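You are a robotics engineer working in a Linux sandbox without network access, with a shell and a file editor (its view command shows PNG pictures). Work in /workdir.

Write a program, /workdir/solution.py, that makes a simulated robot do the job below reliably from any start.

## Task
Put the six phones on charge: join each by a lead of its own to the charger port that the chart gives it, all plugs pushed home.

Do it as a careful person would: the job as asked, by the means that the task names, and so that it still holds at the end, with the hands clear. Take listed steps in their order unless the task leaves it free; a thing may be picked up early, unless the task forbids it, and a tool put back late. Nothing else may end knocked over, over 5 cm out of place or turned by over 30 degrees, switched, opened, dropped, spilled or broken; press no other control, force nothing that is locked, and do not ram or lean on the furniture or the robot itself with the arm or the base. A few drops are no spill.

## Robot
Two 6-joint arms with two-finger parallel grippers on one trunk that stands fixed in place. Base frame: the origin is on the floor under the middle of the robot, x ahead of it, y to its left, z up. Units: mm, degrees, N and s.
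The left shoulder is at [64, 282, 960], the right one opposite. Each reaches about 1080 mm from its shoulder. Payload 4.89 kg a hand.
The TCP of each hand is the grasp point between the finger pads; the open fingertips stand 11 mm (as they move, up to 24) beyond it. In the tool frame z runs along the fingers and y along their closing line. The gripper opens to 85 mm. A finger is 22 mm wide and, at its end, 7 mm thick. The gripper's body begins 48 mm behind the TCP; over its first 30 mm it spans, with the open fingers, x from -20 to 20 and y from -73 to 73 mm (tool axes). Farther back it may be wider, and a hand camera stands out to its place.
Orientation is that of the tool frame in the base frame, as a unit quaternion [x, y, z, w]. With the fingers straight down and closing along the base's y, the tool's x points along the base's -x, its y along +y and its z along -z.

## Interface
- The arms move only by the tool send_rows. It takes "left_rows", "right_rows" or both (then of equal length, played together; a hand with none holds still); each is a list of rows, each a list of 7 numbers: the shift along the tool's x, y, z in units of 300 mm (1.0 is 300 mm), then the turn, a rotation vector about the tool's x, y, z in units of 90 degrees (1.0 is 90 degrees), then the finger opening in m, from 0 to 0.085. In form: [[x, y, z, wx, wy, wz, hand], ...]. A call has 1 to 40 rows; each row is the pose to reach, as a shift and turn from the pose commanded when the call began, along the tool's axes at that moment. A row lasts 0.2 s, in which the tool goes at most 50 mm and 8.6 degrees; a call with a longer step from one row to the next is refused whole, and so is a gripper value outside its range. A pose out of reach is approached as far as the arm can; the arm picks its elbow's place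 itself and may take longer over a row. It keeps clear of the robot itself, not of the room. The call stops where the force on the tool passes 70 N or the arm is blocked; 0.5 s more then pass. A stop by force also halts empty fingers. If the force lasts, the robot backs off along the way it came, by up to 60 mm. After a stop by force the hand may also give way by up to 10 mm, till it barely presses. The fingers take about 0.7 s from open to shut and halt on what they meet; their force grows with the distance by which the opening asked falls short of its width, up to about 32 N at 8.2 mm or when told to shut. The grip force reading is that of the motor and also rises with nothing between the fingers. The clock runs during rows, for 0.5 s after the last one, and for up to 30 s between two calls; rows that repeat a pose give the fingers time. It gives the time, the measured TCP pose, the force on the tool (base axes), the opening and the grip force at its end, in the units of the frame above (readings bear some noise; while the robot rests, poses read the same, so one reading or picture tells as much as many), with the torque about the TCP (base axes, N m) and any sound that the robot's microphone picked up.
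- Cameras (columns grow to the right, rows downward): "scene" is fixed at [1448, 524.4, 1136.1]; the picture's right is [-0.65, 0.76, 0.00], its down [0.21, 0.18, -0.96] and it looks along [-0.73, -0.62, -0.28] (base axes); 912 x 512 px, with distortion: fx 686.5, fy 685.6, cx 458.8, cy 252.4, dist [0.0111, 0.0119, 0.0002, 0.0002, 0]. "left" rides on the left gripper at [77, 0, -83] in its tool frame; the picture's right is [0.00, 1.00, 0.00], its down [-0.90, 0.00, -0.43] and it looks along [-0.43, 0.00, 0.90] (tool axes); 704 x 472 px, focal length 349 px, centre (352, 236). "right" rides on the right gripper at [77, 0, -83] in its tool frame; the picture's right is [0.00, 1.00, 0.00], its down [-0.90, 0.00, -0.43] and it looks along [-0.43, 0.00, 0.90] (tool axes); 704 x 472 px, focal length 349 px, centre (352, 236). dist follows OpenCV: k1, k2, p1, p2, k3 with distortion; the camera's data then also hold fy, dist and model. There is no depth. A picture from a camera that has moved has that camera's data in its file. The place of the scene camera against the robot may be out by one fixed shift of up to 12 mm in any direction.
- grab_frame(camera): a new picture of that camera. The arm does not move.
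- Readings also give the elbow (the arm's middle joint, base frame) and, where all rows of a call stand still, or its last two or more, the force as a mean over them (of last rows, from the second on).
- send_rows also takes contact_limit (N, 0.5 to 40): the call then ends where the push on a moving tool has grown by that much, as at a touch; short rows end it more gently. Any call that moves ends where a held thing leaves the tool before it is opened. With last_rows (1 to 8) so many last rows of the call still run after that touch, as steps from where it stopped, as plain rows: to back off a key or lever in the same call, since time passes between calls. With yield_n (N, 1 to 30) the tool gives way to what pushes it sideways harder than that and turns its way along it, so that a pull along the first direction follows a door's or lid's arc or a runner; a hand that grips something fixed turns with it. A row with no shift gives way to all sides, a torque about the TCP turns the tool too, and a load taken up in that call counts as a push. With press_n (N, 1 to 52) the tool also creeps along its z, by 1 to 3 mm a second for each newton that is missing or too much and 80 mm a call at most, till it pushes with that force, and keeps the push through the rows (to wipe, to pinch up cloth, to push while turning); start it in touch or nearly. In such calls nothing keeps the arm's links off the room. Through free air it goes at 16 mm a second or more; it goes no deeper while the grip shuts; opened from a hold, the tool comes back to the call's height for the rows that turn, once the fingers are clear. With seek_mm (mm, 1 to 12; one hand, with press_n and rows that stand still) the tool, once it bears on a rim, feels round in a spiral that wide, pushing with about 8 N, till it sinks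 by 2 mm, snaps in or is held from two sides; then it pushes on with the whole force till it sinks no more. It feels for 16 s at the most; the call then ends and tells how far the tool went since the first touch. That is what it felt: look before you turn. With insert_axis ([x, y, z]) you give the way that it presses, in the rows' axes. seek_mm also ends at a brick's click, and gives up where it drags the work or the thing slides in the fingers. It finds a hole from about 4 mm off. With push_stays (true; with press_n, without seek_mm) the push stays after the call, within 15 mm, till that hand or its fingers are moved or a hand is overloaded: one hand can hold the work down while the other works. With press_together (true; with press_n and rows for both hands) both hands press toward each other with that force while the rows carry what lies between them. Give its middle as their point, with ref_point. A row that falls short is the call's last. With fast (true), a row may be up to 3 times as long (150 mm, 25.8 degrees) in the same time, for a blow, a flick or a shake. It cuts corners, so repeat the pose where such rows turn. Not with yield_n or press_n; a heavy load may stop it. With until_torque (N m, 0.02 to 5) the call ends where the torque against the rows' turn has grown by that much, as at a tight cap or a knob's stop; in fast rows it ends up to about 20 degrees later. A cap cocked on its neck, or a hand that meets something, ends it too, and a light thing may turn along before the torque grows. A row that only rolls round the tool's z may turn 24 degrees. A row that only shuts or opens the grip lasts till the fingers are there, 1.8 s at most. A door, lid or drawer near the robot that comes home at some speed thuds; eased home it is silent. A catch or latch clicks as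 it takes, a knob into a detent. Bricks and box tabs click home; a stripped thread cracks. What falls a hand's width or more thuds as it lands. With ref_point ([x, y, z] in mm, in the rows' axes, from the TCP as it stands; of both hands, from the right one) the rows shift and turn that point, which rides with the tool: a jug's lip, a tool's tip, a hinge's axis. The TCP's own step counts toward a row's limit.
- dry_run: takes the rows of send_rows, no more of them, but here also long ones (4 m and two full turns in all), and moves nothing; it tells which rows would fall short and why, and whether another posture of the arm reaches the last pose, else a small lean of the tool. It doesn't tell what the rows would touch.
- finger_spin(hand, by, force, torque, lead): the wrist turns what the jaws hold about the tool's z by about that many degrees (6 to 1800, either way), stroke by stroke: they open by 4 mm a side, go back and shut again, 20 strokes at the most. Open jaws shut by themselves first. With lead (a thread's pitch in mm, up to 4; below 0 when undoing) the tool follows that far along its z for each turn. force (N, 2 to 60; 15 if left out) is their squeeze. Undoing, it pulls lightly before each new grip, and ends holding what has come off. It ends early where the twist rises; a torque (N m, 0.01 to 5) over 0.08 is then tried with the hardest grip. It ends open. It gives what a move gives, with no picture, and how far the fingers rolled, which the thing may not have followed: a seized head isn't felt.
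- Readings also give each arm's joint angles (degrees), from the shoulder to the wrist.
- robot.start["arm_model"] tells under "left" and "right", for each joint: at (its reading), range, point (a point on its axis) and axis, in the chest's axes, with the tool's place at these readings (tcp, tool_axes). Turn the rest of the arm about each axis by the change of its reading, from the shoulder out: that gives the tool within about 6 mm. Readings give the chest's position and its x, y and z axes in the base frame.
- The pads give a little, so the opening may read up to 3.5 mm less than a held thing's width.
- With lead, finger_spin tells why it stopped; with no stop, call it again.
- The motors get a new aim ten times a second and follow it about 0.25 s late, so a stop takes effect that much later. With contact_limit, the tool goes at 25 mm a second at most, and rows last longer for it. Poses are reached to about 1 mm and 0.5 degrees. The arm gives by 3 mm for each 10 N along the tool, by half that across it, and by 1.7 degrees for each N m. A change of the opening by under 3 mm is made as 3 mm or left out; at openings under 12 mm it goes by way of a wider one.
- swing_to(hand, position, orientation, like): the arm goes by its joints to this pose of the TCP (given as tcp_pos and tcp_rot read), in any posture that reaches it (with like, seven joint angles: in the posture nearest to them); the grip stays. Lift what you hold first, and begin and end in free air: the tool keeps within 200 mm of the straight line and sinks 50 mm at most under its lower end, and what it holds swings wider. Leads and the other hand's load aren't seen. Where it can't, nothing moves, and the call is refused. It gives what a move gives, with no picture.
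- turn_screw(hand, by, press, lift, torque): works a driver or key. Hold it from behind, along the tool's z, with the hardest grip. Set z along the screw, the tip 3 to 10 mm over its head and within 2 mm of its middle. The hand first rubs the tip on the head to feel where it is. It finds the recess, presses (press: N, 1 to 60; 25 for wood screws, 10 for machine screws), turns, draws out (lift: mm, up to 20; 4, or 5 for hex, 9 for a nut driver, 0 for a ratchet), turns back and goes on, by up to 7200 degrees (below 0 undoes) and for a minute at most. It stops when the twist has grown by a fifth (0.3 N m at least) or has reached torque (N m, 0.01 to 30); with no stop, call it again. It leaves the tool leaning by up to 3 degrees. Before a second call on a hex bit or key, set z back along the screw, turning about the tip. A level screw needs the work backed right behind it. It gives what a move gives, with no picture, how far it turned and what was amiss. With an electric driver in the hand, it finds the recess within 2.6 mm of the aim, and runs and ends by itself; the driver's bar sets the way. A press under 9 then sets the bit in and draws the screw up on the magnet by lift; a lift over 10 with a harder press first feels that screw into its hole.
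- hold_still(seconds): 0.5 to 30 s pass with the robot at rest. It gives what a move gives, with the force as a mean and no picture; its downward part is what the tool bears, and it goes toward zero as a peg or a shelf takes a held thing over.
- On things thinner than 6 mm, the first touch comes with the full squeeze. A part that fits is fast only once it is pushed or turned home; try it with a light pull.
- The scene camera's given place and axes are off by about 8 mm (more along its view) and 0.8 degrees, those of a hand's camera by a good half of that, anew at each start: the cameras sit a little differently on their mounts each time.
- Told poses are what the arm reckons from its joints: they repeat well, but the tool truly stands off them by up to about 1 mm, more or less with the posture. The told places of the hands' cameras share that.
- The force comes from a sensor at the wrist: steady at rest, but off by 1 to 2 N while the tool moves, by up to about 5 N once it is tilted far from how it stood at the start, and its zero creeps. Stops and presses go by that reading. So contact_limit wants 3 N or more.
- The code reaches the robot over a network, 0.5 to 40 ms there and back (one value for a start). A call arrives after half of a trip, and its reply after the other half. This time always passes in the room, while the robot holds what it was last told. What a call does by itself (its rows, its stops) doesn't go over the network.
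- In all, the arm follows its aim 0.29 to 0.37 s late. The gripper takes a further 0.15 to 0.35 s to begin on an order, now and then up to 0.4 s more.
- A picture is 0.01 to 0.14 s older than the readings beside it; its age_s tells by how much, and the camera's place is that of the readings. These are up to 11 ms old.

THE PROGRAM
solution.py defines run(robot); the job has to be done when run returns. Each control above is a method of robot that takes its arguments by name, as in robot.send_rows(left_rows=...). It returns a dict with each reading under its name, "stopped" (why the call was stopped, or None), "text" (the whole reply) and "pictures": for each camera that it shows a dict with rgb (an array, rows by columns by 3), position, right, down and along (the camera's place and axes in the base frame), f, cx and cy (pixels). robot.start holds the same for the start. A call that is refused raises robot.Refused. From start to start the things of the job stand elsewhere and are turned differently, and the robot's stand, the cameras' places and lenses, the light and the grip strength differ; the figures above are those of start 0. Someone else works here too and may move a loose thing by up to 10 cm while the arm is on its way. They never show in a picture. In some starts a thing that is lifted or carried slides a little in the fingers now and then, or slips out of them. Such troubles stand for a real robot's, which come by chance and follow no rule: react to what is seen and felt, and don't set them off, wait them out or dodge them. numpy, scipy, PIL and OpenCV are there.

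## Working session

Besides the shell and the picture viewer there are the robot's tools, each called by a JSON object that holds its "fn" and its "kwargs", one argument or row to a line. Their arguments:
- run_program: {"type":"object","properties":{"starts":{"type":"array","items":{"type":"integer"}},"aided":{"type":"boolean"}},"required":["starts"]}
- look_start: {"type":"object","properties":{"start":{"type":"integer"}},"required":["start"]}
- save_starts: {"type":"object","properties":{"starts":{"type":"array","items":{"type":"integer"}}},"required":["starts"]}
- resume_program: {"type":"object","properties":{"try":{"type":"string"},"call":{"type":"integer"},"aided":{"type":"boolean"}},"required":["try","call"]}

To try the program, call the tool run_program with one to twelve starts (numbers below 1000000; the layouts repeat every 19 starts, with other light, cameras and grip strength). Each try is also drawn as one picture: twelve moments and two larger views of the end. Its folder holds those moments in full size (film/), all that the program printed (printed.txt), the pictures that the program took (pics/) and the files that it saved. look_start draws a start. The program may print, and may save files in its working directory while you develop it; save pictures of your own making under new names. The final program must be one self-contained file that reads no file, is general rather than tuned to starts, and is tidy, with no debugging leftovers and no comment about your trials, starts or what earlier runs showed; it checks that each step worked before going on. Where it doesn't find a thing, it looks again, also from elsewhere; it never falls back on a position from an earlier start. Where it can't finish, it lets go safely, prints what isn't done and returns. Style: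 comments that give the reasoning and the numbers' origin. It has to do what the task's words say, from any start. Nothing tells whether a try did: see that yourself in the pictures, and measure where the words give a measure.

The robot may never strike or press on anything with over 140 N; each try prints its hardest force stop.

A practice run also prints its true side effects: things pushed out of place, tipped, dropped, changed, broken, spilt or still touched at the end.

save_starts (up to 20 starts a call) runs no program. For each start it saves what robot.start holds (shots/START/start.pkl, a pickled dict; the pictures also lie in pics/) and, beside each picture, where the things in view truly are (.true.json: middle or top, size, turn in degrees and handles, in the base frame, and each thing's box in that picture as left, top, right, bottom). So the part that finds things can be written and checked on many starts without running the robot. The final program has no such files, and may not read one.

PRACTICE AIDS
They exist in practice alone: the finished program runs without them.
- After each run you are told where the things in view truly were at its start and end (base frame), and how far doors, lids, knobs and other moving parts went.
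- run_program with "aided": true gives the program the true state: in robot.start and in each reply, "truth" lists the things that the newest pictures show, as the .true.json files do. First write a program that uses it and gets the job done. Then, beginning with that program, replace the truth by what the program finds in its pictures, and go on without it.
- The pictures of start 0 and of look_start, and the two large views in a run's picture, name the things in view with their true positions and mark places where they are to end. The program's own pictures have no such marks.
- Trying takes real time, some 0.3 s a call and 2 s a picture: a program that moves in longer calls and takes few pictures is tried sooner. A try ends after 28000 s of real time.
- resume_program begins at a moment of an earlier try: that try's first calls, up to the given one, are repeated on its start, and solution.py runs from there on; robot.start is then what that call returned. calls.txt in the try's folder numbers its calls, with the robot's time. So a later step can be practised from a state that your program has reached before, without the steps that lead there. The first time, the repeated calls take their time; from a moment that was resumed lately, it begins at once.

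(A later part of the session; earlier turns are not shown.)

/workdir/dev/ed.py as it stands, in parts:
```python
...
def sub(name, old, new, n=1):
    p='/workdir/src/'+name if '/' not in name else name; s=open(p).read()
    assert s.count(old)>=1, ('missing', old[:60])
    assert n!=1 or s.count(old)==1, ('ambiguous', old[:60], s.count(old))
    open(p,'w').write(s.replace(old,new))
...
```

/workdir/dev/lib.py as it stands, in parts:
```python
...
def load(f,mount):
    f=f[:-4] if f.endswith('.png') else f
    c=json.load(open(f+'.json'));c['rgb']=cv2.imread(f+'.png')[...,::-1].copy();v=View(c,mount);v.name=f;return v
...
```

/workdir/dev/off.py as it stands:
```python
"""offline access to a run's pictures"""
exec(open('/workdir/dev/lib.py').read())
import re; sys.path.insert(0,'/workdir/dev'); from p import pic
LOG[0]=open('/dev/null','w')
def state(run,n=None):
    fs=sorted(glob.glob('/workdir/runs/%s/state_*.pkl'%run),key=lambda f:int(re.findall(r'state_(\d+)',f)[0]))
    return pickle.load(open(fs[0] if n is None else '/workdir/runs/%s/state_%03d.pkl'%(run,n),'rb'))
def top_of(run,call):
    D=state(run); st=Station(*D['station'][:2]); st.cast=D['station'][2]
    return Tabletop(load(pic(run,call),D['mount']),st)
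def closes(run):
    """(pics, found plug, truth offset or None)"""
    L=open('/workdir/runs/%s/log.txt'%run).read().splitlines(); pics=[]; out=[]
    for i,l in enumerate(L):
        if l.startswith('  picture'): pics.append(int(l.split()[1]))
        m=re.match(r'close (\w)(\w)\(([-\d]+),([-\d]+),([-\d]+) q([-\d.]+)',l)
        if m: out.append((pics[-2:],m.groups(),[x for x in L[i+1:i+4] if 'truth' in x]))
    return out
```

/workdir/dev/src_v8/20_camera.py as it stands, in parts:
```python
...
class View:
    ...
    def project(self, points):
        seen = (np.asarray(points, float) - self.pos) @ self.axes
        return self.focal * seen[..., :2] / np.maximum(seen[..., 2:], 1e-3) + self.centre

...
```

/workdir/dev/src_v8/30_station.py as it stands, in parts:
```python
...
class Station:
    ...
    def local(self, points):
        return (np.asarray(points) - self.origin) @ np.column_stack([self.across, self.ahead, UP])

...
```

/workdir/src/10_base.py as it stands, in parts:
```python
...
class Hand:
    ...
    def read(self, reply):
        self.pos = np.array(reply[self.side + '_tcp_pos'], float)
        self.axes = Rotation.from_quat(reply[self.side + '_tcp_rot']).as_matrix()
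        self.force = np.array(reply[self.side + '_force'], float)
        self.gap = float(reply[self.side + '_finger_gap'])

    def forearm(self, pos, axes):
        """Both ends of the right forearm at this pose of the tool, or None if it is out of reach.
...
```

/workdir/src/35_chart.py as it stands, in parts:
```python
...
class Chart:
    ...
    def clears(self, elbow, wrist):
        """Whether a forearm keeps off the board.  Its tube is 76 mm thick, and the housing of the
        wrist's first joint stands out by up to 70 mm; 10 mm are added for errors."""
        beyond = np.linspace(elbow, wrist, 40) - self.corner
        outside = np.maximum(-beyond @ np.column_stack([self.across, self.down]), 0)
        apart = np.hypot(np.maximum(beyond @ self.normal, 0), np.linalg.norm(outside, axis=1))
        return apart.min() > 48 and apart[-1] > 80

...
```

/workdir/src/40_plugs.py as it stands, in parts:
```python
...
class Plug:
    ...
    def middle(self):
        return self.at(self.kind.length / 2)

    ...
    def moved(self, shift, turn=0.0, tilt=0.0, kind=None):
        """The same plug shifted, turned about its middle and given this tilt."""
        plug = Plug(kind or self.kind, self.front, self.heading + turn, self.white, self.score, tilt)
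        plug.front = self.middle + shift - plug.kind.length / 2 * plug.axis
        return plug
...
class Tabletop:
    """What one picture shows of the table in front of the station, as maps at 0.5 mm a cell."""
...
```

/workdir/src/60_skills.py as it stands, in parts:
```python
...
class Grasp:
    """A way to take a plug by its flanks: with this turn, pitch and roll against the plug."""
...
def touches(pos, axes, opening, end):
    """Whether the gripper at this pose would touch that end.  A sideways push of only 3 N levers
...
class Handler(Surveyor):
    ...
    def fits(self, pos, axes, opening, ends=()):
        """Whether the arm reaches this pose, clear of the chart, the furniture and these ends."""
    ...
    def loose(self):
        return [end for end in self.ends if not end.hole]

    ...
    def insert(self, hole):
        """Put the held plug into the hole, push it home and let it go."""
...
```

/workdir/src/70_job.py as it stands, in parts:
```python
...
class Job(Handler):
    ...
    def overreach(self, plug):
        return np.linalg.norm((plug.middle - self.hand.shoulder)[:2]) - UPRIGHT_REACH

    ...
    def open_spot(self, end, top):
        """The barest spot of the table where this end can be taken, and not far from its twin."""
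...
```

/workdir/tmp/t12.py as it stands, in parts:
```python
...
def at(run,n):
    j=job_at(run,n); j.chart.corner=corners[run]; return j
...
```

```bash
cd /workdir && cat src/70_job.py
```

```text
# ------------------------------------------------------------------------------------ the job

class Job(Handler):
    """Chooses what to do next from fresh pictures, one plug at a time."""

    # Stands for a view of all the leads: from above, and from either side.
    OVERVIEWS = np.array([(-10, 95, 290, 0, 10, 0), (-180, 90, 260, 0, 10, 20), (80, 70, 250, 0, 10, 8)])
    # The order of the leads, counted from the robot.  The two farthest are out of reach and have
    # to be slid nearer, so the one before them goes first and makes room.
    SEQUENCE = (3, 4, 5, 2, 1, 0)

    def __init__(self, robot):
        super().__init__(robot)
        self.troubles = 0
        self.top = None  # the last overview
        self.subject = None  # the end that is being dealt with
        self.suspects = []  # seated ends of which one has come loose, the likeliest first

    def overview(self):
        """Look at all the leads, and bring what is known of their ends up to date."""
        # After each trouble the stands shift, so that other things are hidden than before.
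        stands = self.OVERVIEWS + [(0, -25, 20)[self.troubles % 3], 0, 0, 0, 0, 0]
        top = self.top = Tabletop(self.look_around(stands[:1])[0], self.station)
        # Plugs that are in their holes appear in the picture too, shifted by their height.
        seated = [top.as_seen(end.plug.at(back)) for end in self.seated() for back in (6, 18, 30)]
        sources = {plug: top for plug in top.plugs()
                   if all(np.linalg.norm(plug.middle - place) > 11 for place in seated)}
        if sum(plug.score > 0.62 for plug in sources) < len(self.holes) - len(self.seated()):
            overlay = Overlay([top] + [Tabletop(view, self.station) for view in self.look_around(stands[1:])])
            log('  single', list(sources))  #D
            # What only the first picture shows is in the air, and so more often a cable.
            for plug in sources:
                plug.score -= 0.08
            sources.update({plug: overlay for plug in overlay.plugs()})
            log('  overlay', [plug for plug in sources if sources[plug] is overlay])  #D
        self.adopt(top, self.follow(distinct(sources), sources))
        log('overview', [end.plug if end.plug in sources else ('?', end.plug, end.hint and end.hint[0]) for end in self.loose()])  #D
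        return top

    def follow(self, plugs, sources):
        """Match the known loose ends with the plugs now seen; return the plugs left over.

        Most plugs stay where they were, so the cost soon levels off with distance: one that was
        dragged far cannot take the place of one that lies still.  An end may also be hidden, but
        that grows less likely with each close look that does not find it.
        """
        loose = self.loose()
        costs = np.zeros((len(loose), len(plugs) + len(loose)))
        for row, end in enumerate(loose):
            costs[row] = 1.35 + 0.3 * min(len(end.searched), 2)
            for column, plug in enumerate(plugs):
                distance = np.linalg.norm(plug.middle - sources[plug].as_seen(end.plug.middle))
                tried = sum(np.linalg.norm(plug.middle - place) < 15 for place in end.searched)
                costs[row, column] = (1 - np.exp(-distance / 25) + distance / 900 + 0.8 * tried
                                      + abs(wrapped(plug.heading - end.plug.heading)) / 900
                                      + 3 * max(0.62 - plug.score, 0) + 0.9 * (plug.white != end.white)
                                      + 0.3 * (plug.kind is not end.kind))
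        columns = linear_sum_assignment(costs)[1]
        for end, column in zip(loose, columns):
            end.hint = None
            if column < len(plugs):
                source = sources[plugs[column]]
                plugs[column].white = end.white
                plug = source.plug_near(plugs[column], [end.kind])
                sources[plug] = source  #D
                if min(plug.score, plugs[column].score) > 0.56:
                    end.plug, end.eye = plug, source.eye
                else:
                    end.hint = plug, source.eye
        return [plug for column, plug in enumerate(plugs) if column not in columns]

    def adopt(self, top, plugs):
        """Make leads of those plugs that a cable is seen to join.

        Where two cables run together, it helps that a lead's ends mostly lie near each other.
        """
        wide, small = ([plug for plug in plugs if plug.kind is kind and plug.score > 0.5]
                       for kind in (WIDE, SMALL))
        if len(self.ends) >= len(self.holes) or not wide or not small:
            return
        likely = np.array([[
            (link + np.exp(-np.linalg.norm(one.middle - other.middle) / 80)
             + 3 * min(one.score, other.score, 0.65)) * (one.white == other.white)
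            for link, other in zip(top.links(one.cable_end, one.heading, one.white, small), small)]
            for one in wide])
        log('adopt', wide, small, likely * 10)  #D
        for row, column in sorted(zip(*linear_sum_assignment(likely, maximize=True)),
                                  key=lambda pair: -likely[pair]):
            if likely[row, column] > 2.35 and len(self.ends) < len(self.holes):
                one, other = End(wide[row], top.eye), End(small[column], top.eye)
                one.twin, other.twin = other, one
                self.ends += [one, other]

    def before_port(self, port, places, aside=0.0, ahead=0.0):
        """Which of these places a plug in that port would put out of the fingers' reach, give or
        take the margins."""
        offsets = places - port.place
        return ((abs(offsets @ self.station.across) < 21 + aside)
                & (offsets @ self.station.ahead < 50 + ahead))

    def overreach(self, plug):
        return np.linalg.norm((plug.middle - self.hand.shoulder)[:2]) - UPRIGHT_REACH

    def in_the_way(self, plug, goals, other):
        """For which goals the plug, or the cable that it trails, would close in on the other."""
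        spine = other.spine()[0][::3, :2]
        path = np.array([plug.at(back) + share * (1 - back / 130) * (goals - plug.middle)
                         for back in (5, 20, 45, 70) for share in (0, 0.25, 0.5, 0.75, 1)])[..., :2]
        apart = np.linalg.norm(path[..., None, :] - spine, axis=-1).min(-1).reshape(4, 5, -1)
        room = np.array([25, 25, 12, 12])[:, None]
        return (apart[:, 1:].min(1) < np.minimum(room, apart[:, 0] - 1)).any(0) | (apart[:2, -1].min(0) < 23)

    def better_place(self, end, top, pitches, port=None, claims=(), slack=0.0):
        """The plug as it would lie at the nearest place where it can be taken with ease.

        It keeps clear of `port`, and of the ways that other plugs claim for themselves.  With
        `slack` it may still lie so far out of reach.
        """
        station, plug = self.station, end.plug
        places = grid(station.at(0, 0, end.kind.height / 2), station.across, station.ahead,
                      np.arange(-215, 230, 5), np.arange(36, 190, 5)).reshape(-1, 3)
        clutter = np.where(top.on_table > 0, top.cover, 1).astype(np.float32)
        cv2.line(clutter, *top.cells(plug.at(np.array([[-8], [55]]))).round().astype(int).tolist(),
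                 0, int(22 / top.STEP))
        clutter = cv2.blur(clutter, (int(40 / top.STEP), int(36 / top.STEP)))
        distances = np.linalg.norm((places - plug.middle)[:, :2], axis=1)
        costs = distances + 200 * top.read(clutter, places[None])[0]
        # A plug that keeps springing back is slid farther each time.
        costs += 1000 * (distances < 15 + 10 * np.clip(end.shifts - 2, 0, 4))
        # Close to the charger, the cables from the phones hang in the hand's way.
        costs += np.maximum(55 - station.local(places)[:, 1], 0)
        # Pushed back along its own cable, a plug tends to swing round or to spring back.
        costs += np.maximum((places - plug.middle) @ direction(plug.heading), 0)
        for hole in self.holes:
            if hole is port or hole.kind is WIDE and hole.end:
                costs += 1000 * self.before_port(hole, places, 9, 9)
            if hole.kind is WIDE and hole.end:
                # The way there must not cross a seated plug, and had better not cross its cable.
                here, there = (station.local(where) - station.local(hole.place) for where in (plug.middle, places))
                crossing = here[1] + (there[:, 1] - here[1]) * abs(here[0]) / (abs(here[0] - there[:, 0]) + 1e-6)
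                costs += (here[0] * there[:, 0] < 0) * np.where(crossing < 65, 1000, 40)
        for other in self.loose():
            if other is not end:
                claimed = any(other is claimant for claimant, _ in claims)
                costs += (1000 if claimed else 90) * self.in_the_way(plug, places, other.plug)
        # Some reach is kept in hand, and more for a plug that has sprung back or lagged before.
        outward = (6 + 5 * min(end.shifts, 4) - slack) * station.across
        off_square = wrapped(plug.heading - station.heading)
        turn = np.clip(np.clip(off_square, -30, 15) - off_square, -50, 50)
        for index in np.argsort(costs):
            laid = plug.moved(places[index] - plug.middle, turn)
            farther = laid.moved(outward)
            if (self.overreach(farther) < 70 and self.plan_grasp(farther, pitches, [], EASY)
                    and (slack or self.plan_grasp(laid, pitches, self.seated(), EASY))
                    and not any(self.in_the_way(claimant.plug, goal[None], laid)[0]
                                for claimant, goal in claims)):
                return laid
        raise Trouble('there is no room for the %s plug' % end.kind.name)

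    def shift(self, end, top, close, pitches, port=None, claims=(), slack=0.0):
        """Slide a plug toward a better place, or else first a plug that lies in its way there."""
        goal = self.better_place(end, top, pitches, port, claims, slack)
        log('shift', end.plug, 'to', goal)  #D
        claims = [*claims, (end, goal.middle)]
        in_the_way = [other for other in self.loose() if all(other is not one for one, _ in claims)
                      and other.shifts < 5 and other.failures < 3
                      and self.in_the_way(end.plug, goal.middle[None], other.plug)[0]]
        if in_the_way and len(claims) < 4:
            other = min(in_the_way, key=lambda other: np.linalg.norm(other.plug.middle - end.plug.middle))
            return self.shift(other, top, None, [0], port, claims)
        self.subject = end
        end.shifts, end.fumbles = end.shifts + 1, 0
        close = close or self.look_at(end)
        shift, turn = (goal.middle - end.plug.middle) * [1, 1, 0], wrapped(goal.heading - end.plug.heading)
        # Over a longer stroke the fingertip would creep off the plug.
        share = 1 / max(1, np.linalg.norm(shift) / 80, abs(turn) / 50)
        self.slide(end, share * shift, share * turn, close)

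    def stand_in(self, end, hole):
        """The hole that an end goes into first, on its way to this one; None if it finds no room.

        An upright hand has to reach it.  And the cable from a port must not come to lie along its
        lead's small plug, so in that case the wide plug waits in the next port.
        """
        spares = [other for other in self.holes
                  if other.kind is hole.kind and not other.end and self.pitches_for(other)]
        if hole not in spares:
            return min(spares, key=lambda other: np.linalg.norm(other.place - hole.partner.place), default=None)
        if end.kind is SMALL or end.twin.hole:
            return hole
        side = np.sign(self.across(end.plug.middle) - self.across(end.twin.plug.middle))
        spares = [other for other in spares if np.linalg.norm(other.place - hole.place) < 1.5 * PORT_PITCH
                  and side * (self.across(other.place) - self.across(end.twin.plug.middle)) > 30]
        in_line = self.before_port(hole, end.twin.plug.middle, 9, np.inf)
        return spares[0] if in_line and spares else hole

    def choose(self):
        """The end to deal with next and its hole; of a fresh lead, the wide end.

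        A lead that is begun is finished at once, before other cables come to lie on its free end.
        The free leads go to the free pairs of holes in the order in which they lie, so that the
        fewest cross.
        """
        ports = sorted((hole for hole in self.holes if hole.kind is WIDE),
                       key=lambda port: self.across(port.place + port.partner.place))

        def turn(hole):
            """A phone beyond easy reach needs another one as its stand-in, so it cannot be late."""
            port = hole if hole.kind is WIDE else hole.partner
            usual = self.SEQUENCE.index(ports.index(port))
            return usual if self.pitches_for(port.partner) else min(usual, 2.4)

        moves = [(turn(end.twin.goal) / 10 - 1, end, end.twin.goal.partner)
                 for end in self.loose() if end.twin.hole]
        # A plug stays in its stand-in until the far leads are done, as its loop would be in the way.
        moves += [(2.5, end, end.goal) for end in self.seated() if end.hole is not end.goal]
        goals = [end.goal for end in self.seated()]
        free = [port for port in ports if port not in goals and port.partner not in goals]
        leads = [end for end in self.loose() if end.kind is WIDE and not end.twin.hole]
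        if free and leads:
            gaps = [[self.across((end.plug.middle + end.twin.plug.middle) / 2)
                     - (ports.index(port) - 2.5) * PHONE_PITCH for port in free] for end in leads]
            moves += [(turn(free[column]), leads[row], free[column])
                      for row, column in zip(*linear_sum_assignment(np.square(gaps)))]
        moves = [move for move in moves if not move[2].end]
        if not moves:
            raise Trouble('no free lead is to be seen')
        return min(moves, key=lambda move: move[0] + 0.4 * max(move[1].failures - 6, 0) ** 2)[1:]

    def small_goes_first(self, wide, port):
        """Whether a fresh lead is better begun at its small end.

        The end that waits is drawn up to 30 mm toward the charger, and must not get under a plug
        there.  And of a far lead, the nearer end clears the way for the other.
        """
        def cornered(end, ports):
            return any(self.before_port(hole, end.plug.middle, 10, 30) for hole in ports)

        small = wide.twin
        filled = [end.hole for end in self.seated() if end.kind is WIDE]
        if port.partner.end or abs(wide.failures - small.failures) > 2:
            return wide.failures > small.failures and not port.partner.end
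        return (self.overreach(wide.plug) > max(self.overreach(small.plug), 0)
                or cornered(small, filled + [self.stand_in(wide, port) or port]) and not cornered(wide, filled))

    def check_seat(self):
        """After a pop, find the plug that has come loose: put in the likeliest afresh."""
        end = self.subject = self.suspects[0]
        hole = end.hole
        if not (hole and self.draw_out(end)):
            self.suspects.clear()
        del self.suspects[:1]
        if hole:
            self.insert(hole)

    def inspect(self):
        """Look at the seated plugs from close by, and suspect the one that stands most askew.

        A plug that is fast has 2 degrees of play sideways and 4 up and down; one that was levered
        out of its seat, which makes no sound, stands 6 degrees askew or more.
        """
        views = self.look_around([(across, -25, 150, 0, 0, 0) for across in range(-230, 200, 70)])
        worst = 1.0
        for end in self.seated():
            nearest = sorted(views, key=lambda view: abs(self.across(view.pos) - self.across(end.hole.place)))
            plug = as_seated(Plug(end.kind, end.hole.place, self.station.heading, end.white, 1.0), nearest[:3])
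            skew = np.hypot(wrapped(plug.heading - self.station.heading) / 3.6, plug.tilt / 11)
            # The flanks of a black plug in deep shade still score 0.4.
            amiss = skew if plug.score > 0.2 else 1.5
            log('inspect', end.hole.name, plug, '%.2f' % amiss, [(t['yaw'], t['tilt']) for t in self.truths(end.hole.place + 7 * self.station.ahead)])  #D
            if amiss > worst and end.doubts < 2:
                worst, self.suspects = amiss, [end]
                end.plug = Plug(end.kind, end.plug.front, plug.heading, end.white, 1.0)
        for end in self.suspects:
            end.doubts += 1
        return not self.suspects

    def evict(self, end, top):
        """Take a plug out of its hole for the time being, and lay it on the table."""
        hole = end.hole
        log('evict', hole.name)  #D
        self.draw_out(end)
        self.put_down(self.better_place(end, top, [0], hole if end.kind is WIDE else None))

    def open_spot(self, end, top):
        """The barest spot of the table where this end can be taken, and not far from its twin."""
        station = self.station
        places = grid(station.at(0, 0, end.kind.height / 2), station.across, station.ahead,
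                      np.arange(-180, 110, 10), np.arange(90, 210, 10)).reshape(-1, 3)
        clutter = cv2.blur(np.where(top.on_table > 0, top.cover, 1).astype(np.float32), (int(70 / top.STEP),) * 2)
        costs = (1500 * top.read(clutter, places[None])[0] + 40 * self.dice.random(len(places))
                 + 0.5 * np.linalg.norm(places - end.twin.hole.place, axis=1))
        costs += 1000 * (np.linalg.norm((places - self.hand.shoulder)[:, :2], axis=1) > UPRIGHT_REACH - 20)
        return places[costs.argmin()]

    def set_free(self, end, top):
        """Make a plug that is lost or stuck fit to be taken; return False if there is no need.

        It is drawn into the open by its lead's other end.  If that cannot be had either, a plug
        that covers it is taken out for the time being.
        """
        if end.twin.hole and (len(end.searched) >= 3 or end.setbacks >= 4 or end.shifts >= 6):
            spot, hole = self.open_spot(end, top), end.twin.hole
            self.draw_out(end.twin)
            end.setbacks, end.shifts, end.fumbles, end.searched = 0, 0, 0, []
            self.hang_out(spot)
            self.insert(hole)
            return True
        for other in self.seated():
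            if end.setbacks >= 4 and other.kind is WIDE and self.before_port(other.hole, end.plug.middle):
                end.setbacks, end.searched = 0, []
                self.evict(other, top)
                return True
        return False

    def step(self):
        """Do the next thing toward filling a hole."""
        if self.hand.pops and not self.suspects:
            # Most often it was pulled out by its own cable, or else by one that the hand caught.
            place = self.hand.pops.pop(0)
            self.suspects = sorted(self.seated(), key=lambda end: (
                end.twin is not self.subject, np.linalg.norm(end.plug.middle - place)))
        if self.suspects:
            return self.check_seat()
        self.subject = None
        top = self.overview()
        end, hole = self.choose()
        self.subject = end
        if end.hole:
            self.draw_out(end)
            return self.insert(end.goal)
        if not end.twin.hole:
            # A leaning hand needs room, so a far plug is slid in before its own lead stands there.
            if self.overreach(end.plug) > 65 and end.shifts < 4 and end.failures < 3:
                return self.shift(end, top, None, [0], slack=30)
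            if self.small_goes_first(end, hole):
                end, hole = end.twin, hole.partner
        self.subject = end
        log('=====', end.plug, 'for', hole.name)  #D
        if self.set_free(end, top):
            return
        if hole.misses and hole.kind is SMALL:
            self.measure_again(hole)
            hole.misses = 0
        target = self.stand_in(end, hole)
        if not target:
            return self.evict(min((other for other in self.seated() if other.kind is hole.kind and self.pitches_for(other.hole)),
                                  key=lambda other: np.linalg.norm(other.hole.place - hole.partner.place)), top)
        pitches = self.pitches_for(target)
        # A loose plug right before the port would end up under the one that goes in there.
        for other in self.loose():
            if (hole.kind is WIDE and other is not end and other.shifts < 3 and other.failures < 3
                    and self.before_port(target, other.plug.middle)):
                return self.shift(other, top, None, [0], target)
        close = self.look_at(end)
        plan = functools.partial(self.plan_grasp, end.plug, pitches,
                                 [other for other in self.ends if other is not end])
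        grasp = plan(PLAIN) or plan(PLAIN, shove=True) or end.shifts >= 2 and plan(np.inf)
        if end.fumbles >= 2 or not grasp:
            return self.shift(end, top, close, pitches)
        aside, back, risk = self.way_in(end, grasp.over, grasp.axes, close, grasp)
        if end.shifts < 2 and (risk > 1.3 or self.hemmed(end.plug, close)):
            log('  hemmed')  #D
            return self.shift(end, top, close, pitches)
        end.fumbles += 1
        self.take(end, grasp, aside, back)
        end.goal = hole
        self.insert(target)

    def recover(self):
        """After a trouble: lay down a plug that is still held, and lift the hand."""
        end = self.hold and self.hold.end
        if end and not end.hole:
            below = np.append(self.held_front()[:2], self.station.table + end.kind.height / 2)
            if self.hand.gap > 5:
                for place in (lambda: self.better_place(end, self.top, [0]), lambda: end.plug):
                    with contextlib.suppress(Trouble):
                        return self.put_down(place())
            # It has slipped out, and lies somewhere below.
            end.plug = end.plug.moved(below - end.plug.front)
        self.let_go()

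    def undone(self):
        """The ports that are not yet joined to their phones."""
        return [hole for hole in self.holes
                if hole.kind is WIDE and not (hole.end and hole.end.twin.hole is hole.partner)]

    def work(self):
        """Go on until all is done and has been checked, or troubles will not cease."""
        self.survey()
        log('pitches', [(hole.name, self.pitches_for(hole)) for hole in self.holes])  #D
        for _ in range(150):
            try:
                if self.troubles > 40 or not (self.undone() or self.suspects or self.hand.pops) and self.inspect():
                    return
                self.step()
            except Trouble as trouble:
                log('TROUBLE', trouble)  #D
                self.troubles += 1
                if self.subject:
                    self.subject.failures += 1
                    self.subject.setbacks += 1
                self.recover()


def run(robot):
    job = Job(robot)
    try:
        job.work()
        job.look_around(job.OVERVIEWS[:1])
    except Trouble as trouble:
        print('Stopped:', trouble)
    print('Not done:', [hole.name for hole in job.undone()])
```

```bash
cd /workdir && cat dev/debug.py dev/build.sh dev/ed.py tmp/t12.py; cat dev/resume.txt 2>/dev/null; ls runs | tail -30
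```

```text
class Counting:
    def __init__(self, robot): self.r, self.n, self.start, self.Refused = robot, 0, robot.start, robot.Refused
    def __getattr__(self, name):
        def call(**kw):
            self.n += 1
            return getattr(self.r, name)(**kw)
        return call
def P2(p): return p and (p.kind.name, p.front, p.heading, p.white, p.score, p.tilt)
def P1(t): return t and Plug(WIDE if t[0] == 'wide' else SMALL, *t[1:])
def dump(job):
    st, H, E = job.station, job.holes, job.ends
    pickle.dump(dict(n=job.robot.n, mount=job.mount, station=(st.origin, st.heading, st.cast), chart=job.chart.__dict__,
        holes=[(h.name, h.kind.name, h.place, H.index(h.partner)) for h in H],
        ends=[(P2(e.plug), e.white, E.index(e.twin), (H.index(e.hole), H.index(e.goal)) if e.hole else None, {k: v for k, v in e.__dict__.items() if k in ('failures', 'shifts', 'fumbles', 'setbacks', 'searched', 'eye')}) for e in E],
        extra={k: v for k, v in job.__dict__.items() if k in ('bias', 'troubles')}), open('state_%03d.pkl' % job.robot.n, 'wb'))
def restore(job, path):
    D = pickle.load(open(path, 'rb')); job.mount[:] = D['mount']; job.station = Station(*D['station'][:2]); job.station.cast = D['station'][2]
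    job.chart = Chart.__new__(Chart); job.chart.__dict__ = D['chart']; job.__dict__.update(D['extra'])
    H = job.holes = [Hole(name, WIDE if kind == 'wide' else SMALL, place) for name, kind, place, _ in D['holes']]
    for h, d in zip(H, D['holes']): h.partner = H[d[3]]
    E = job.ends = [End(P1(d[0]), np.array([785, 100, 1110.])) for d in D['ends']]
    for e, d in zip(E, D['ends']):
        e.white, e.twin = d[1], E[d[2]]
        if isinstance(d[4], dict): e.__dict__.update(d[4])
        if d[3] is not None: e.hole, e.goal = (H[d[3]],) * 2 if isinstance(d[3], int) else (H[d[3][0]], H[d[3][1]]); e.hole.end = e
    job.robot.n = D['n']; job.survey = lambda: None
def peek(job, tag=''):
    job.picture(); hand, hold = job.hand, job.hold
    if hold:
        c = hand.pos + hand.axes @ hold.front + (hold.kind.length - hold.kind.tip_length) / 2 * job.station.ahead
        for t in job.truth:
            if t['name'].startswith(hold.kind.name) and np.linalg.norm(t['centre'] - c) < 14: log('   in hand', tag, t['centre'] - c, (t['yaw'] - 90) % 360, t['tilt'], t['foot_top_z'])
def truths(job, c): return [t for T in job.all_truth for t in T if 'plug' in t['name'] and np.linalg.norm(t['centre'] - c) < 6][-1:]
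Job.truths = truths
class Abort(Exception): pass
_step, _picture, _recover = Job.step, Surveyor.picture, Job.recover
def step(self, *a):
    dump(self); log('-- state', self.robot.n); self.n_steps = getattr(self, 'n_steps', 0) + 1
    if self.n_steps > MAX_STEPS: self.picture(); raise Abort
    return _step(self, *a)
def recover(self):
    self.n_troubles = getattr(self, 'n_troubles', 0) + 1
    if self.n_troubles > MAX_TROUBLES: self.picture(); raise Abort
    return _recover(self)
def picture(self):
    view = _picture(self)
    self.all_truth = getattr(self, 'all_truth', [])[-7:] + [self.truth]
    if self.truth: pickle.dump((self.robot.n, self.truth), open('truth.pkl', 'ab'))
    return view
Job.step, Job.recover, Job.peek, Surveyor.picture = step, recover, peek, picture
MAX_TROUBLES, MAX_STEPS = 16, 56
def begin(robot):
    LOG[0] = open('log.txt', 'w', buffering=1)
    resumed = robot.start['clock'] > 0
    if 'arm_model' not in robot.start: robot.start['arm_model'] = {s: dict(point=[[60, y, 0]]) for s, y in (('left', 420), ('right', -420))}
    job = Job(Counting(robot))
    if resumed: restore(job, '/workdir/' + open('/workdir/dev/resume.txt').read().strip())
    return job
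def run(robot):
    job = begin(robot)
    try: job.work(); job.look_around(job.OVERVIEWS[:1])
    except Trouble as trouble: print('Stopped:', trouble)
    except Abort: print('ABORT')
    print('Not done:', [hole.name for hole in job.holes if not hole.end], 'troubles', getattr(job, 'n_troubles', 0), job.hand.pops)
cd /workdir
if [ "$1" = final ]; then cat src/*.py | grep -v '#D$' > solution.py; else cat src/*.py dev/debug.py $1 > solution.py; fi
python -m py_compile solution.py
"""tiny edit helpers"""
def sub(name, old, new, n=1):
    p='/workdir/src/'+name if '/' not in name else name; s=open(p).read()
    assert s.count(old)>=1, ('missing', old[:60])
    assert n!=1 or s.count(old)==1, ('ambiguous', old[:60], s.count(old))
    open(p,'w').write(s.replace(old,new))
def between(name, start, stop, new):
    """replace from `start` up to (not including) `stop` (None = end of file)"""
    p='/workdir/src/'+name if '/' not in name else name; s=open(p).read()
    assert s.count(start)==1, ('start', start, s.count(start))
    i=s.index(start); j=len(s) if stop is None else s.index(stop,i+1)
    open(p,'w').write(s[:i]+new+s[j:])
B,C,S,H,P,V,K,J='10_base.py 20_camera.py 30_station.py 35_chart.py 40_plugs.py 50_survey.py 60_skills.py 70_job.py'.split()
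exec(open('/workdir/tmp/t6.py').read().split("if __name__")[0])
corners=pickle.load(open('/workdir/tmp/corners.pkl','rb'))
def at(run,n):
    j=job_at(run,n); j.chart.corner=corners[run]; return j
if __name__=='__main__':
  for run,n in (('035_start46',333),('035_start111',298),('035_start91',286),('035_start31',406)):
    try: j=at(run,n)
    except Exception as e: print(run,sorted(glob.glob('/workdir/runs/%s/state*'%run))[-12:]); continue
    top=Tabletop(load(pic(run,n+2),j.mount),j.station)
    for e in j.loose():
        if e.twin.hole: print(run,e.plug,e.twin.hole.name,j.station.local(j.open_spot(e,top)))
  j=at('035_start111',298); e=[e for e in j.loose() if e.twin.hole][0]
  for x,y,h in ((972,-45,126),(948,-54,121),(971,-80,117),(938,-56,109),(969,-50,114),(985,-40,130)):
    p=e.plug.moved(np.array([x,y,e.plug.middle[2]])-e.plug.middle,h-e.plug.heading); g=j.plan_grasp(p,[10],[o for o in j.ends if o is not e],PLAIN); print(p,'%.0f'%j.overreach(p),g and (g.turn,g.pitch,g.roll))
runs/032_start3/state_295.pkl
028_start1
028_start10
028_start4
029_start0
029_start10
029_start3
029_start6
030_start6
031_start6
032_start0
032_start10
032_start3
032_start6
033_start3
034_start26
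034_start46
034_start66
034_start87
035_start111
035_start131
035_start151
035_start31
035_start46
035_start51
035_start71
035_start91
036_start1
036_start13
036_start14
036_start7
```

```bash
cd /workdir && cat tmp/t6.py | head -30; cat > tmp/t13.py <<'EOF'
exec(open('/workdir/tmp/t12.py').read().split("if __name__=='__main__':\n  for run")[0])
j=at('035_start111',298); e=[e for e in j.loose() if e.twin.hole][0]
print([ (o.plug, o.hole and o.hole.name) for o in j.ends], j.station.origin)
for x,y,h in ((972,-45,126),(948,-54,121),(971,-80,117),(938,-56,109)):
    p=e.plug.moved(np.array([x,y,e.plug.middle[2]])-e.plug.middle,h-e.plug.heading)
    print(p, '%.0f'%j.overreach(p))
    for pitch in (0,10,20):
      for roll in (4,8,10,12):
        g=Grasp(p,0,pitch,roll,j.station.table,[10])
        fa=j.hand.forearm(g.pos,g.axes)
        print('  ',pitch,roll,'bites',g.bites,'reach',fa is not None,'chart',fa is not None and j.chart.clears(*fa),'fits',j.fits(g.pos,g.axes,g.opening),[o.plug for o in j.ends if o is not e and touches(g.pos,g.axes,g.opening,o)])
EOF
python tmp/t13.py
```

```text
exec(open('/workdir/dev/off.py').read()); exec(open('/workdir/dev/debug.py').read())
import time
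start=pickle.load(open('/workdir/shots/0/start.pkl','rb'))
class R: pass
def job_at(run,n):
    r=R(); r.start=start; r.Refused=ValueError; j=Job(Counting(r)); restore(j,'/workdir/runs/%s/state_%03d.pkl'%(run,n)); return j
LOG[0]=sys.stdout
if __name__=='__main__':
  run='034_start46'
  for n,pics,xy in [(133,(141,143),(895,14)),(163,(171,173),(891,1)),(223,(231,233),(874,-4)),(279,(287,289),(885,-5)),(335,(339,341),(888,-9))]:
    j=job_at(run,n); views=[load(pic(run,c),j.mount) for c in range(n+2,pics[0],2)]
    it=iter(views); j.look_around=lambda stands:[next(it) for _ in stands]; LOG[0]=open('/dev/null','w'); j.overview()
    end=min(j.loose(),key=lambda e:np.linalg.norm(e.plug.middle[:2]-xy)); it2=iter([load(pic(run,c),j.mount) for c in pics]); j.look_from=lambda *a:next(it2); j.truth=[]
    tops=j.look_at(end); LOG[0]=sys.stdout
    t=time.time(); others=[o for o in j.ends if o is not end]; g=j.plan_grasp(end.plug,[0,5,10,15],others,PLAIN); t1=time.time(); g2=j.plan_grasp(end.plug,[0,5,10,15],others,PLAIN,shove=True)
    print(n,end.plug,end.twin.plug,g and (g.turn,g.pitch,g.roll),g2 and (g2.turn,g2.pitch,g2.roll),'%.1f %.1f'%(t1-t,time.time()-t1))
    if g2: j.way_in(end,g2.pos+9*UP,g2.axes,tops,g2)
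  j=job_at('034_start66',394); j.all_truth=[]
  j.look_around=lambda stands:[load(pic('034_start66',c),j.mount) for c in (415,396,376)]
  t=time.time(); print(j.inspect(),time.time()-t)
[(ww(714,-5,78 q0.76), None), (sw(677,1,78 q0.78), None), (ww(899,-32,105 q0.70), None), (sw(912,-116,90 q1.00 z808.2 t0.0), 'phone 5 in the rack'), (ww(867,-66,90 q1.00 z765.2 t0.0), 'port 2'), (sw(755,-115,90 q1.00 z808.2 t0.0), 'phone 3 in the rack'), (wb(819,-64,90 q1.00 z765.2 t0.0), 'port 3'), (sb(833,-116,90 q1.00 z808.2 t0.0), 'phone 4 in the rack'), (wb(793,26,92 q0.63), None), (sb(756,32,82 q0.74), None), (wb(622,-2,120 q0.74), None), (sb(590,-23,121 q0.73), None)] [794.3 -78.  739.1]
ww(972,-45,126 q0.70) 59
   0 4 bites True reach False chart False fits False []
   0 8 bites True reach False chart False fits False [sw(912,-116,90 q1.00 z808.2 t0.0)]
   0 10 bites True reach False chart False fits False [sw(912,-116,90 q1.00 z808.2 t0.0)]
   0 12 bites True reach False chart False fits False [sw(912,-116,90 q1.00 z808.2 t0.0)]
   10 4 bites True reach False chart False fits False []
   10 8 bites True reach False chart False fits False [sw(912,-116,90 q1.00 z808.2 t0.0)]
   10 10 bites True reach False chart False fits False [sw(912,-116,90 q1.00 z808.2 t0.0)]
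   10 12 bites True reach False chart False fits False [sw(912,-116,90 q1.00 z808.2 t0.0)]
   20 4 bites True reach False chart False fits False []
   20 8 bites True reach False chart False fits False [sw(912,-116,90 q1.00 z808.2 t0.0)]
   20 10 bites True reach False chart False fits False [sw(912,-116,90 q1.00 z808.2 t0.0)]
   20 12 bites True reach False chart False fits False [sw(912,-116,90 q1.00 z808.2 t0.0)]
ww(948,-54,121 q0.70) 34
   0 4 bites True reach False chart False fits False [sw(912,-116,90 q1.00 z808.2 t0.0)]
   0 8 bites True reach False chart False fits False [sw(912,-116,90 q1.00 z808.2 t0.0)]
   0 10 bites True reach True chart True fits False [sw(912,-116,90 q1.00 z808.2 t0.0)]
   0 12 bites True reach True chart True fits False [sw(912,-116,90 q1.00 z808.2 t0.0)]
   10 4 bites True reach False chart False fits False [sw(912,-116,90 q1.00 z808.2 t0.0)]
   10 8 bites True reach False chart False fits False [sw(912,-116,90 q1.00 z808.2 t0.0)]
   10 10 bites True reach False chart False fits False [sw(912,-116,90 q1.00 z808.2 t0.0)]
   10 12 bites True reach True chart False fits False [sw(912,-116,90 q1.00 z808.2 t0.0)]
   20 4 bites True reach False chart False fits False [sw(912,-116,90 q1.00 z808.2 t0.0)]
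   20 8 bites True reach False chart False fits False [sw(912,-116,90 q1.00 z808.2 t0.0)]
   20 10 bites True reach False chart False fits False [sw(912,-116,90 q1.00 z808.2 t0.0)]
   20 12 bites True reach False chart False fits False [sw(912,-116,90 q1.00 z808.2 t0.0)]
ww(971,-80,117 q0.70) 46
   0 4 bites True reach False chart False fits False [sw(912,-116,90 q1.00 z808.2 t0.0)]
   0 8 bites True reach False chart False fits False [sw(912,-116,90 q1.00 z808.2 t0.0)]
   0 10 bites True reach False chart False fits False [sw(912,-116,90 q1.00 z808.2 t0.0)]
   0 12 bites True reach True chart True fits False [sw(912,-116,90 q1.00 z808.2 t0.0)]
   10 4 bites True reach False chart False fits False [sw(912,-116,90 q1.00 z808.2 t0.0)]
   10 8 bites True reach False chart False fits False [sw(912,-116,90 q1.00 z808.2 t0.0)]
   10 10 bites True reach False chart False fits False [sw(912,-116,90 q1.00 z808.2 t0.0)]
   10 12 bites True reach False chart False fits False [sw(912,-116,90 q1.00 z808.2 t0.0)]
   20 4 bites True reach False chart False fits False [sw(912,-116,90 q1.00 z808.2 t0.0)]
   20 8 bites True reach False chart False fits False [sw(912,-116,90 q1.00 z808.2 t0.0)]
   20 10 bites True reach False chart False fits False [sw(912,-116,90 q1.00 z808.2 t0.0)]
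   20 12 bites True reach False chart False fits False [sw(912,-116,90 q1.00 z808.2 t0.0)]
ww(938,-56,109 q0.70) 24
   0 4 bites True reach False chart False fits False []
   0 8 bites True reach True chart True fits False []
   0 10 bites True reach True chart True fits False []
   0 12 bites True reach True chart True fits False []
   10 4 bites True reach False chart False fits False [sw(912,-116,90 q1.00 z808.2 t0.0)]
   10 8 bites True reach True chart True fits False [sw(912,-116,90 q1.00 z808.2 t0.0)]
   10 10 bites True reach True chart True fits False [sw(912,-116,90 q1.00 z808.2 t0.0)]
   10 12 bites True reach True chart True fits False [sw(912,-116,90 q1.00 z808.2 t0.0)]
   20 4 bites True reach False chart False fits False [sw(912,-116,90 q1.00 z808.2 t0.0)]
   20 8 bites True reach True chart False fits False [sw(912,-116,90 q1.00 z808.2 t0.0)]
   20 10 bites True reach True chart False fits False [sw(912,-116,90 q1.00 z808.2 t0.0)]
   20 12 bites True reach True chart False fits False [sw(912,-116,90 q1.00 z808.2 t0.0)]
```

```bash
cd /workdir && python - <<'EOF'
import sys; sys.path.insert(0,'/workdir/dev')
from ed import *
sub(J,'''        costs = (1500 * top.read(clutter, places[None])[0] + 40 * self.dice.random(len(places))
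                 + 0.5 * np.linalg.norm(places - end.twin.hole.place, axis=1))
''','''        # The twin goes back into its hole, and from 250 mm on it would drag this end along.
        apart = np.linalg.norm(places - end.twin.hole.place, axis=1)
        costs = (1500 * top.read(clutter, places[None])[0] + 40 * self.dice.random(len(places))
                 + 0.5 * apart + 6 * np.maximum(apart - 250, 0))
''')
EOF
sh dev/build.sh; cat > tmp/t14.py <<'EOF'
exec(open('/workdir/tmp/t12.py').read().split("if __name__=='__main__':\n  for run")[0])
ims=[]
for run,n in (('035_start46',333),('035_start111',298),('035_start91',286),('035_start31',406)):
    try: j=at(run,n)
    except Exception as e: print(run,sorted(glob.glob('/workdir/runs/%s/state*'%run))[-12:]); continue
    v=load(pic(run,n+2),j.mount); top=Tabletop(v,j.station); im=v.rgb.copy()
    for e in j.loose():
        if e.twin.hole:
            for k in range(4):
                s=j.open_spot(e,top); print(run,e.plug,e.twin.hole.name,j.station.local(s))
                cv2.circle(im,tuple(v.project(s).round().astype(int).tolist()),8,(255,0,0),2)
            cv2.circle(im,tuple(v.project(e.plug.middle).round().astype(int).tolist()),12,(0,255,0),1)
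    ims.append(im)
while len(ims)%2: ims.append(ims[0]*0)
cv2.imwrite('/workdir/tmp/m.png',np.vstack([np.hstack(ims[i:i+2]) for i in range(0,len(ims),2)])[...,::-1])
EOF
python tmp/t14.py
```

```text
035_start46 wb(845,8,153 q0.60) phone 4 in the rack [10. 90.  4.]
035_start46 wb(845,8,153 q0.60) phone 4 in the rack [10. 90.  4.]
035_start46 wb(845,8,153 q0.60) phone 4 in the rack [ -0. 180.   4.]
035_start46 wb(845,8,153 q0.60) phone 4 in the rack [-10. 180.   4.]
035_start111 ww(899,-32,105 q0.70) phone 5 in the rack [ 10. 170.   4.]
035_start111 ww(899,-32,105 q0.70) phone 5 in the rack [ 10. 170.   4.]
035_start111 ww(899,-32,105 q0.70) phone 5 in the rack [ 10. 170.   4.]
035_start111 ww(899,-32,105 q0.70) phone 5 in the rack [ 10. 170.   4.]
035_start91 ['/workdir/runs/035_start91/state_194.pkl', '/workdir/runs/035_start91/state_217.pkl', '/workdir/runs/035_start91/state_231.pkl', '/workdir/runs/035_start91/state_251.pkl', '/workdir/runs/035_start91/state_264.pkl', '/workdir/runs/035_start91/state_271.pkl', '/workdir/runs/035_start91/state_282.pkl', '/workdir/runs/035_start91/state_299.pkl', '/workdir/runs/035_start91/state_321.pkl', '/workdir/runs/035_start91/state_331.pkl', '/workdir/runs/035_start91/state_341.pkl', '/workdir/runs/035_start91/state_352.pkl']
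035_start31 ['/workdir/runs/035_start31/state_234.pkl', '/workdir/runs/035_start31/state_246.pkl', '/workdir/runs/035_start31/state_264.pkl', '/workdir/runs/035_start31/state_284.pkl', '/workdir/runs/035_start31/state_332.pkl', '/workdir/runs/035_start31/state_350.pkl', '/workdir/runs/035_start31/state_360.pkl', '/workdir/runs/035_start31/state_370.pkl', '/workdir/runs/035_start31/state_392.pkl', '/workdir/runs/035_start31/state_402.pkl', '/workdir/runs/035_start31/state_421.pkl', '/workdir/runs/035_start31/state_437.pkl']
```

View /workdir/tmp/m.png

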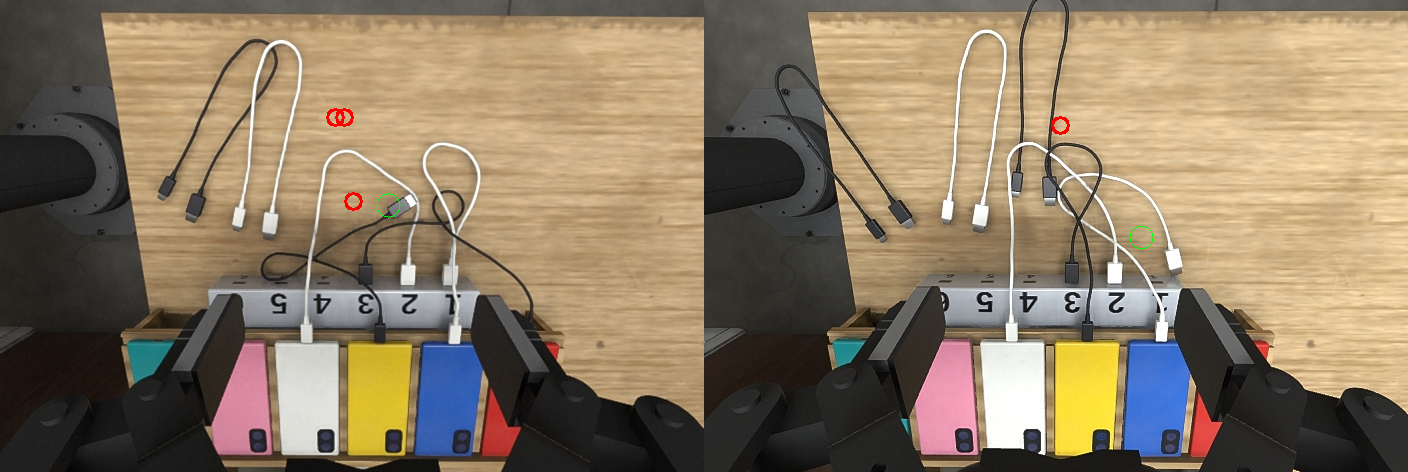

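```bash
cd /workdir
rm -rf dev/src_v9; cp -r src dev/src_v9; sh dev/build.sh
```

```text
(no output)
```

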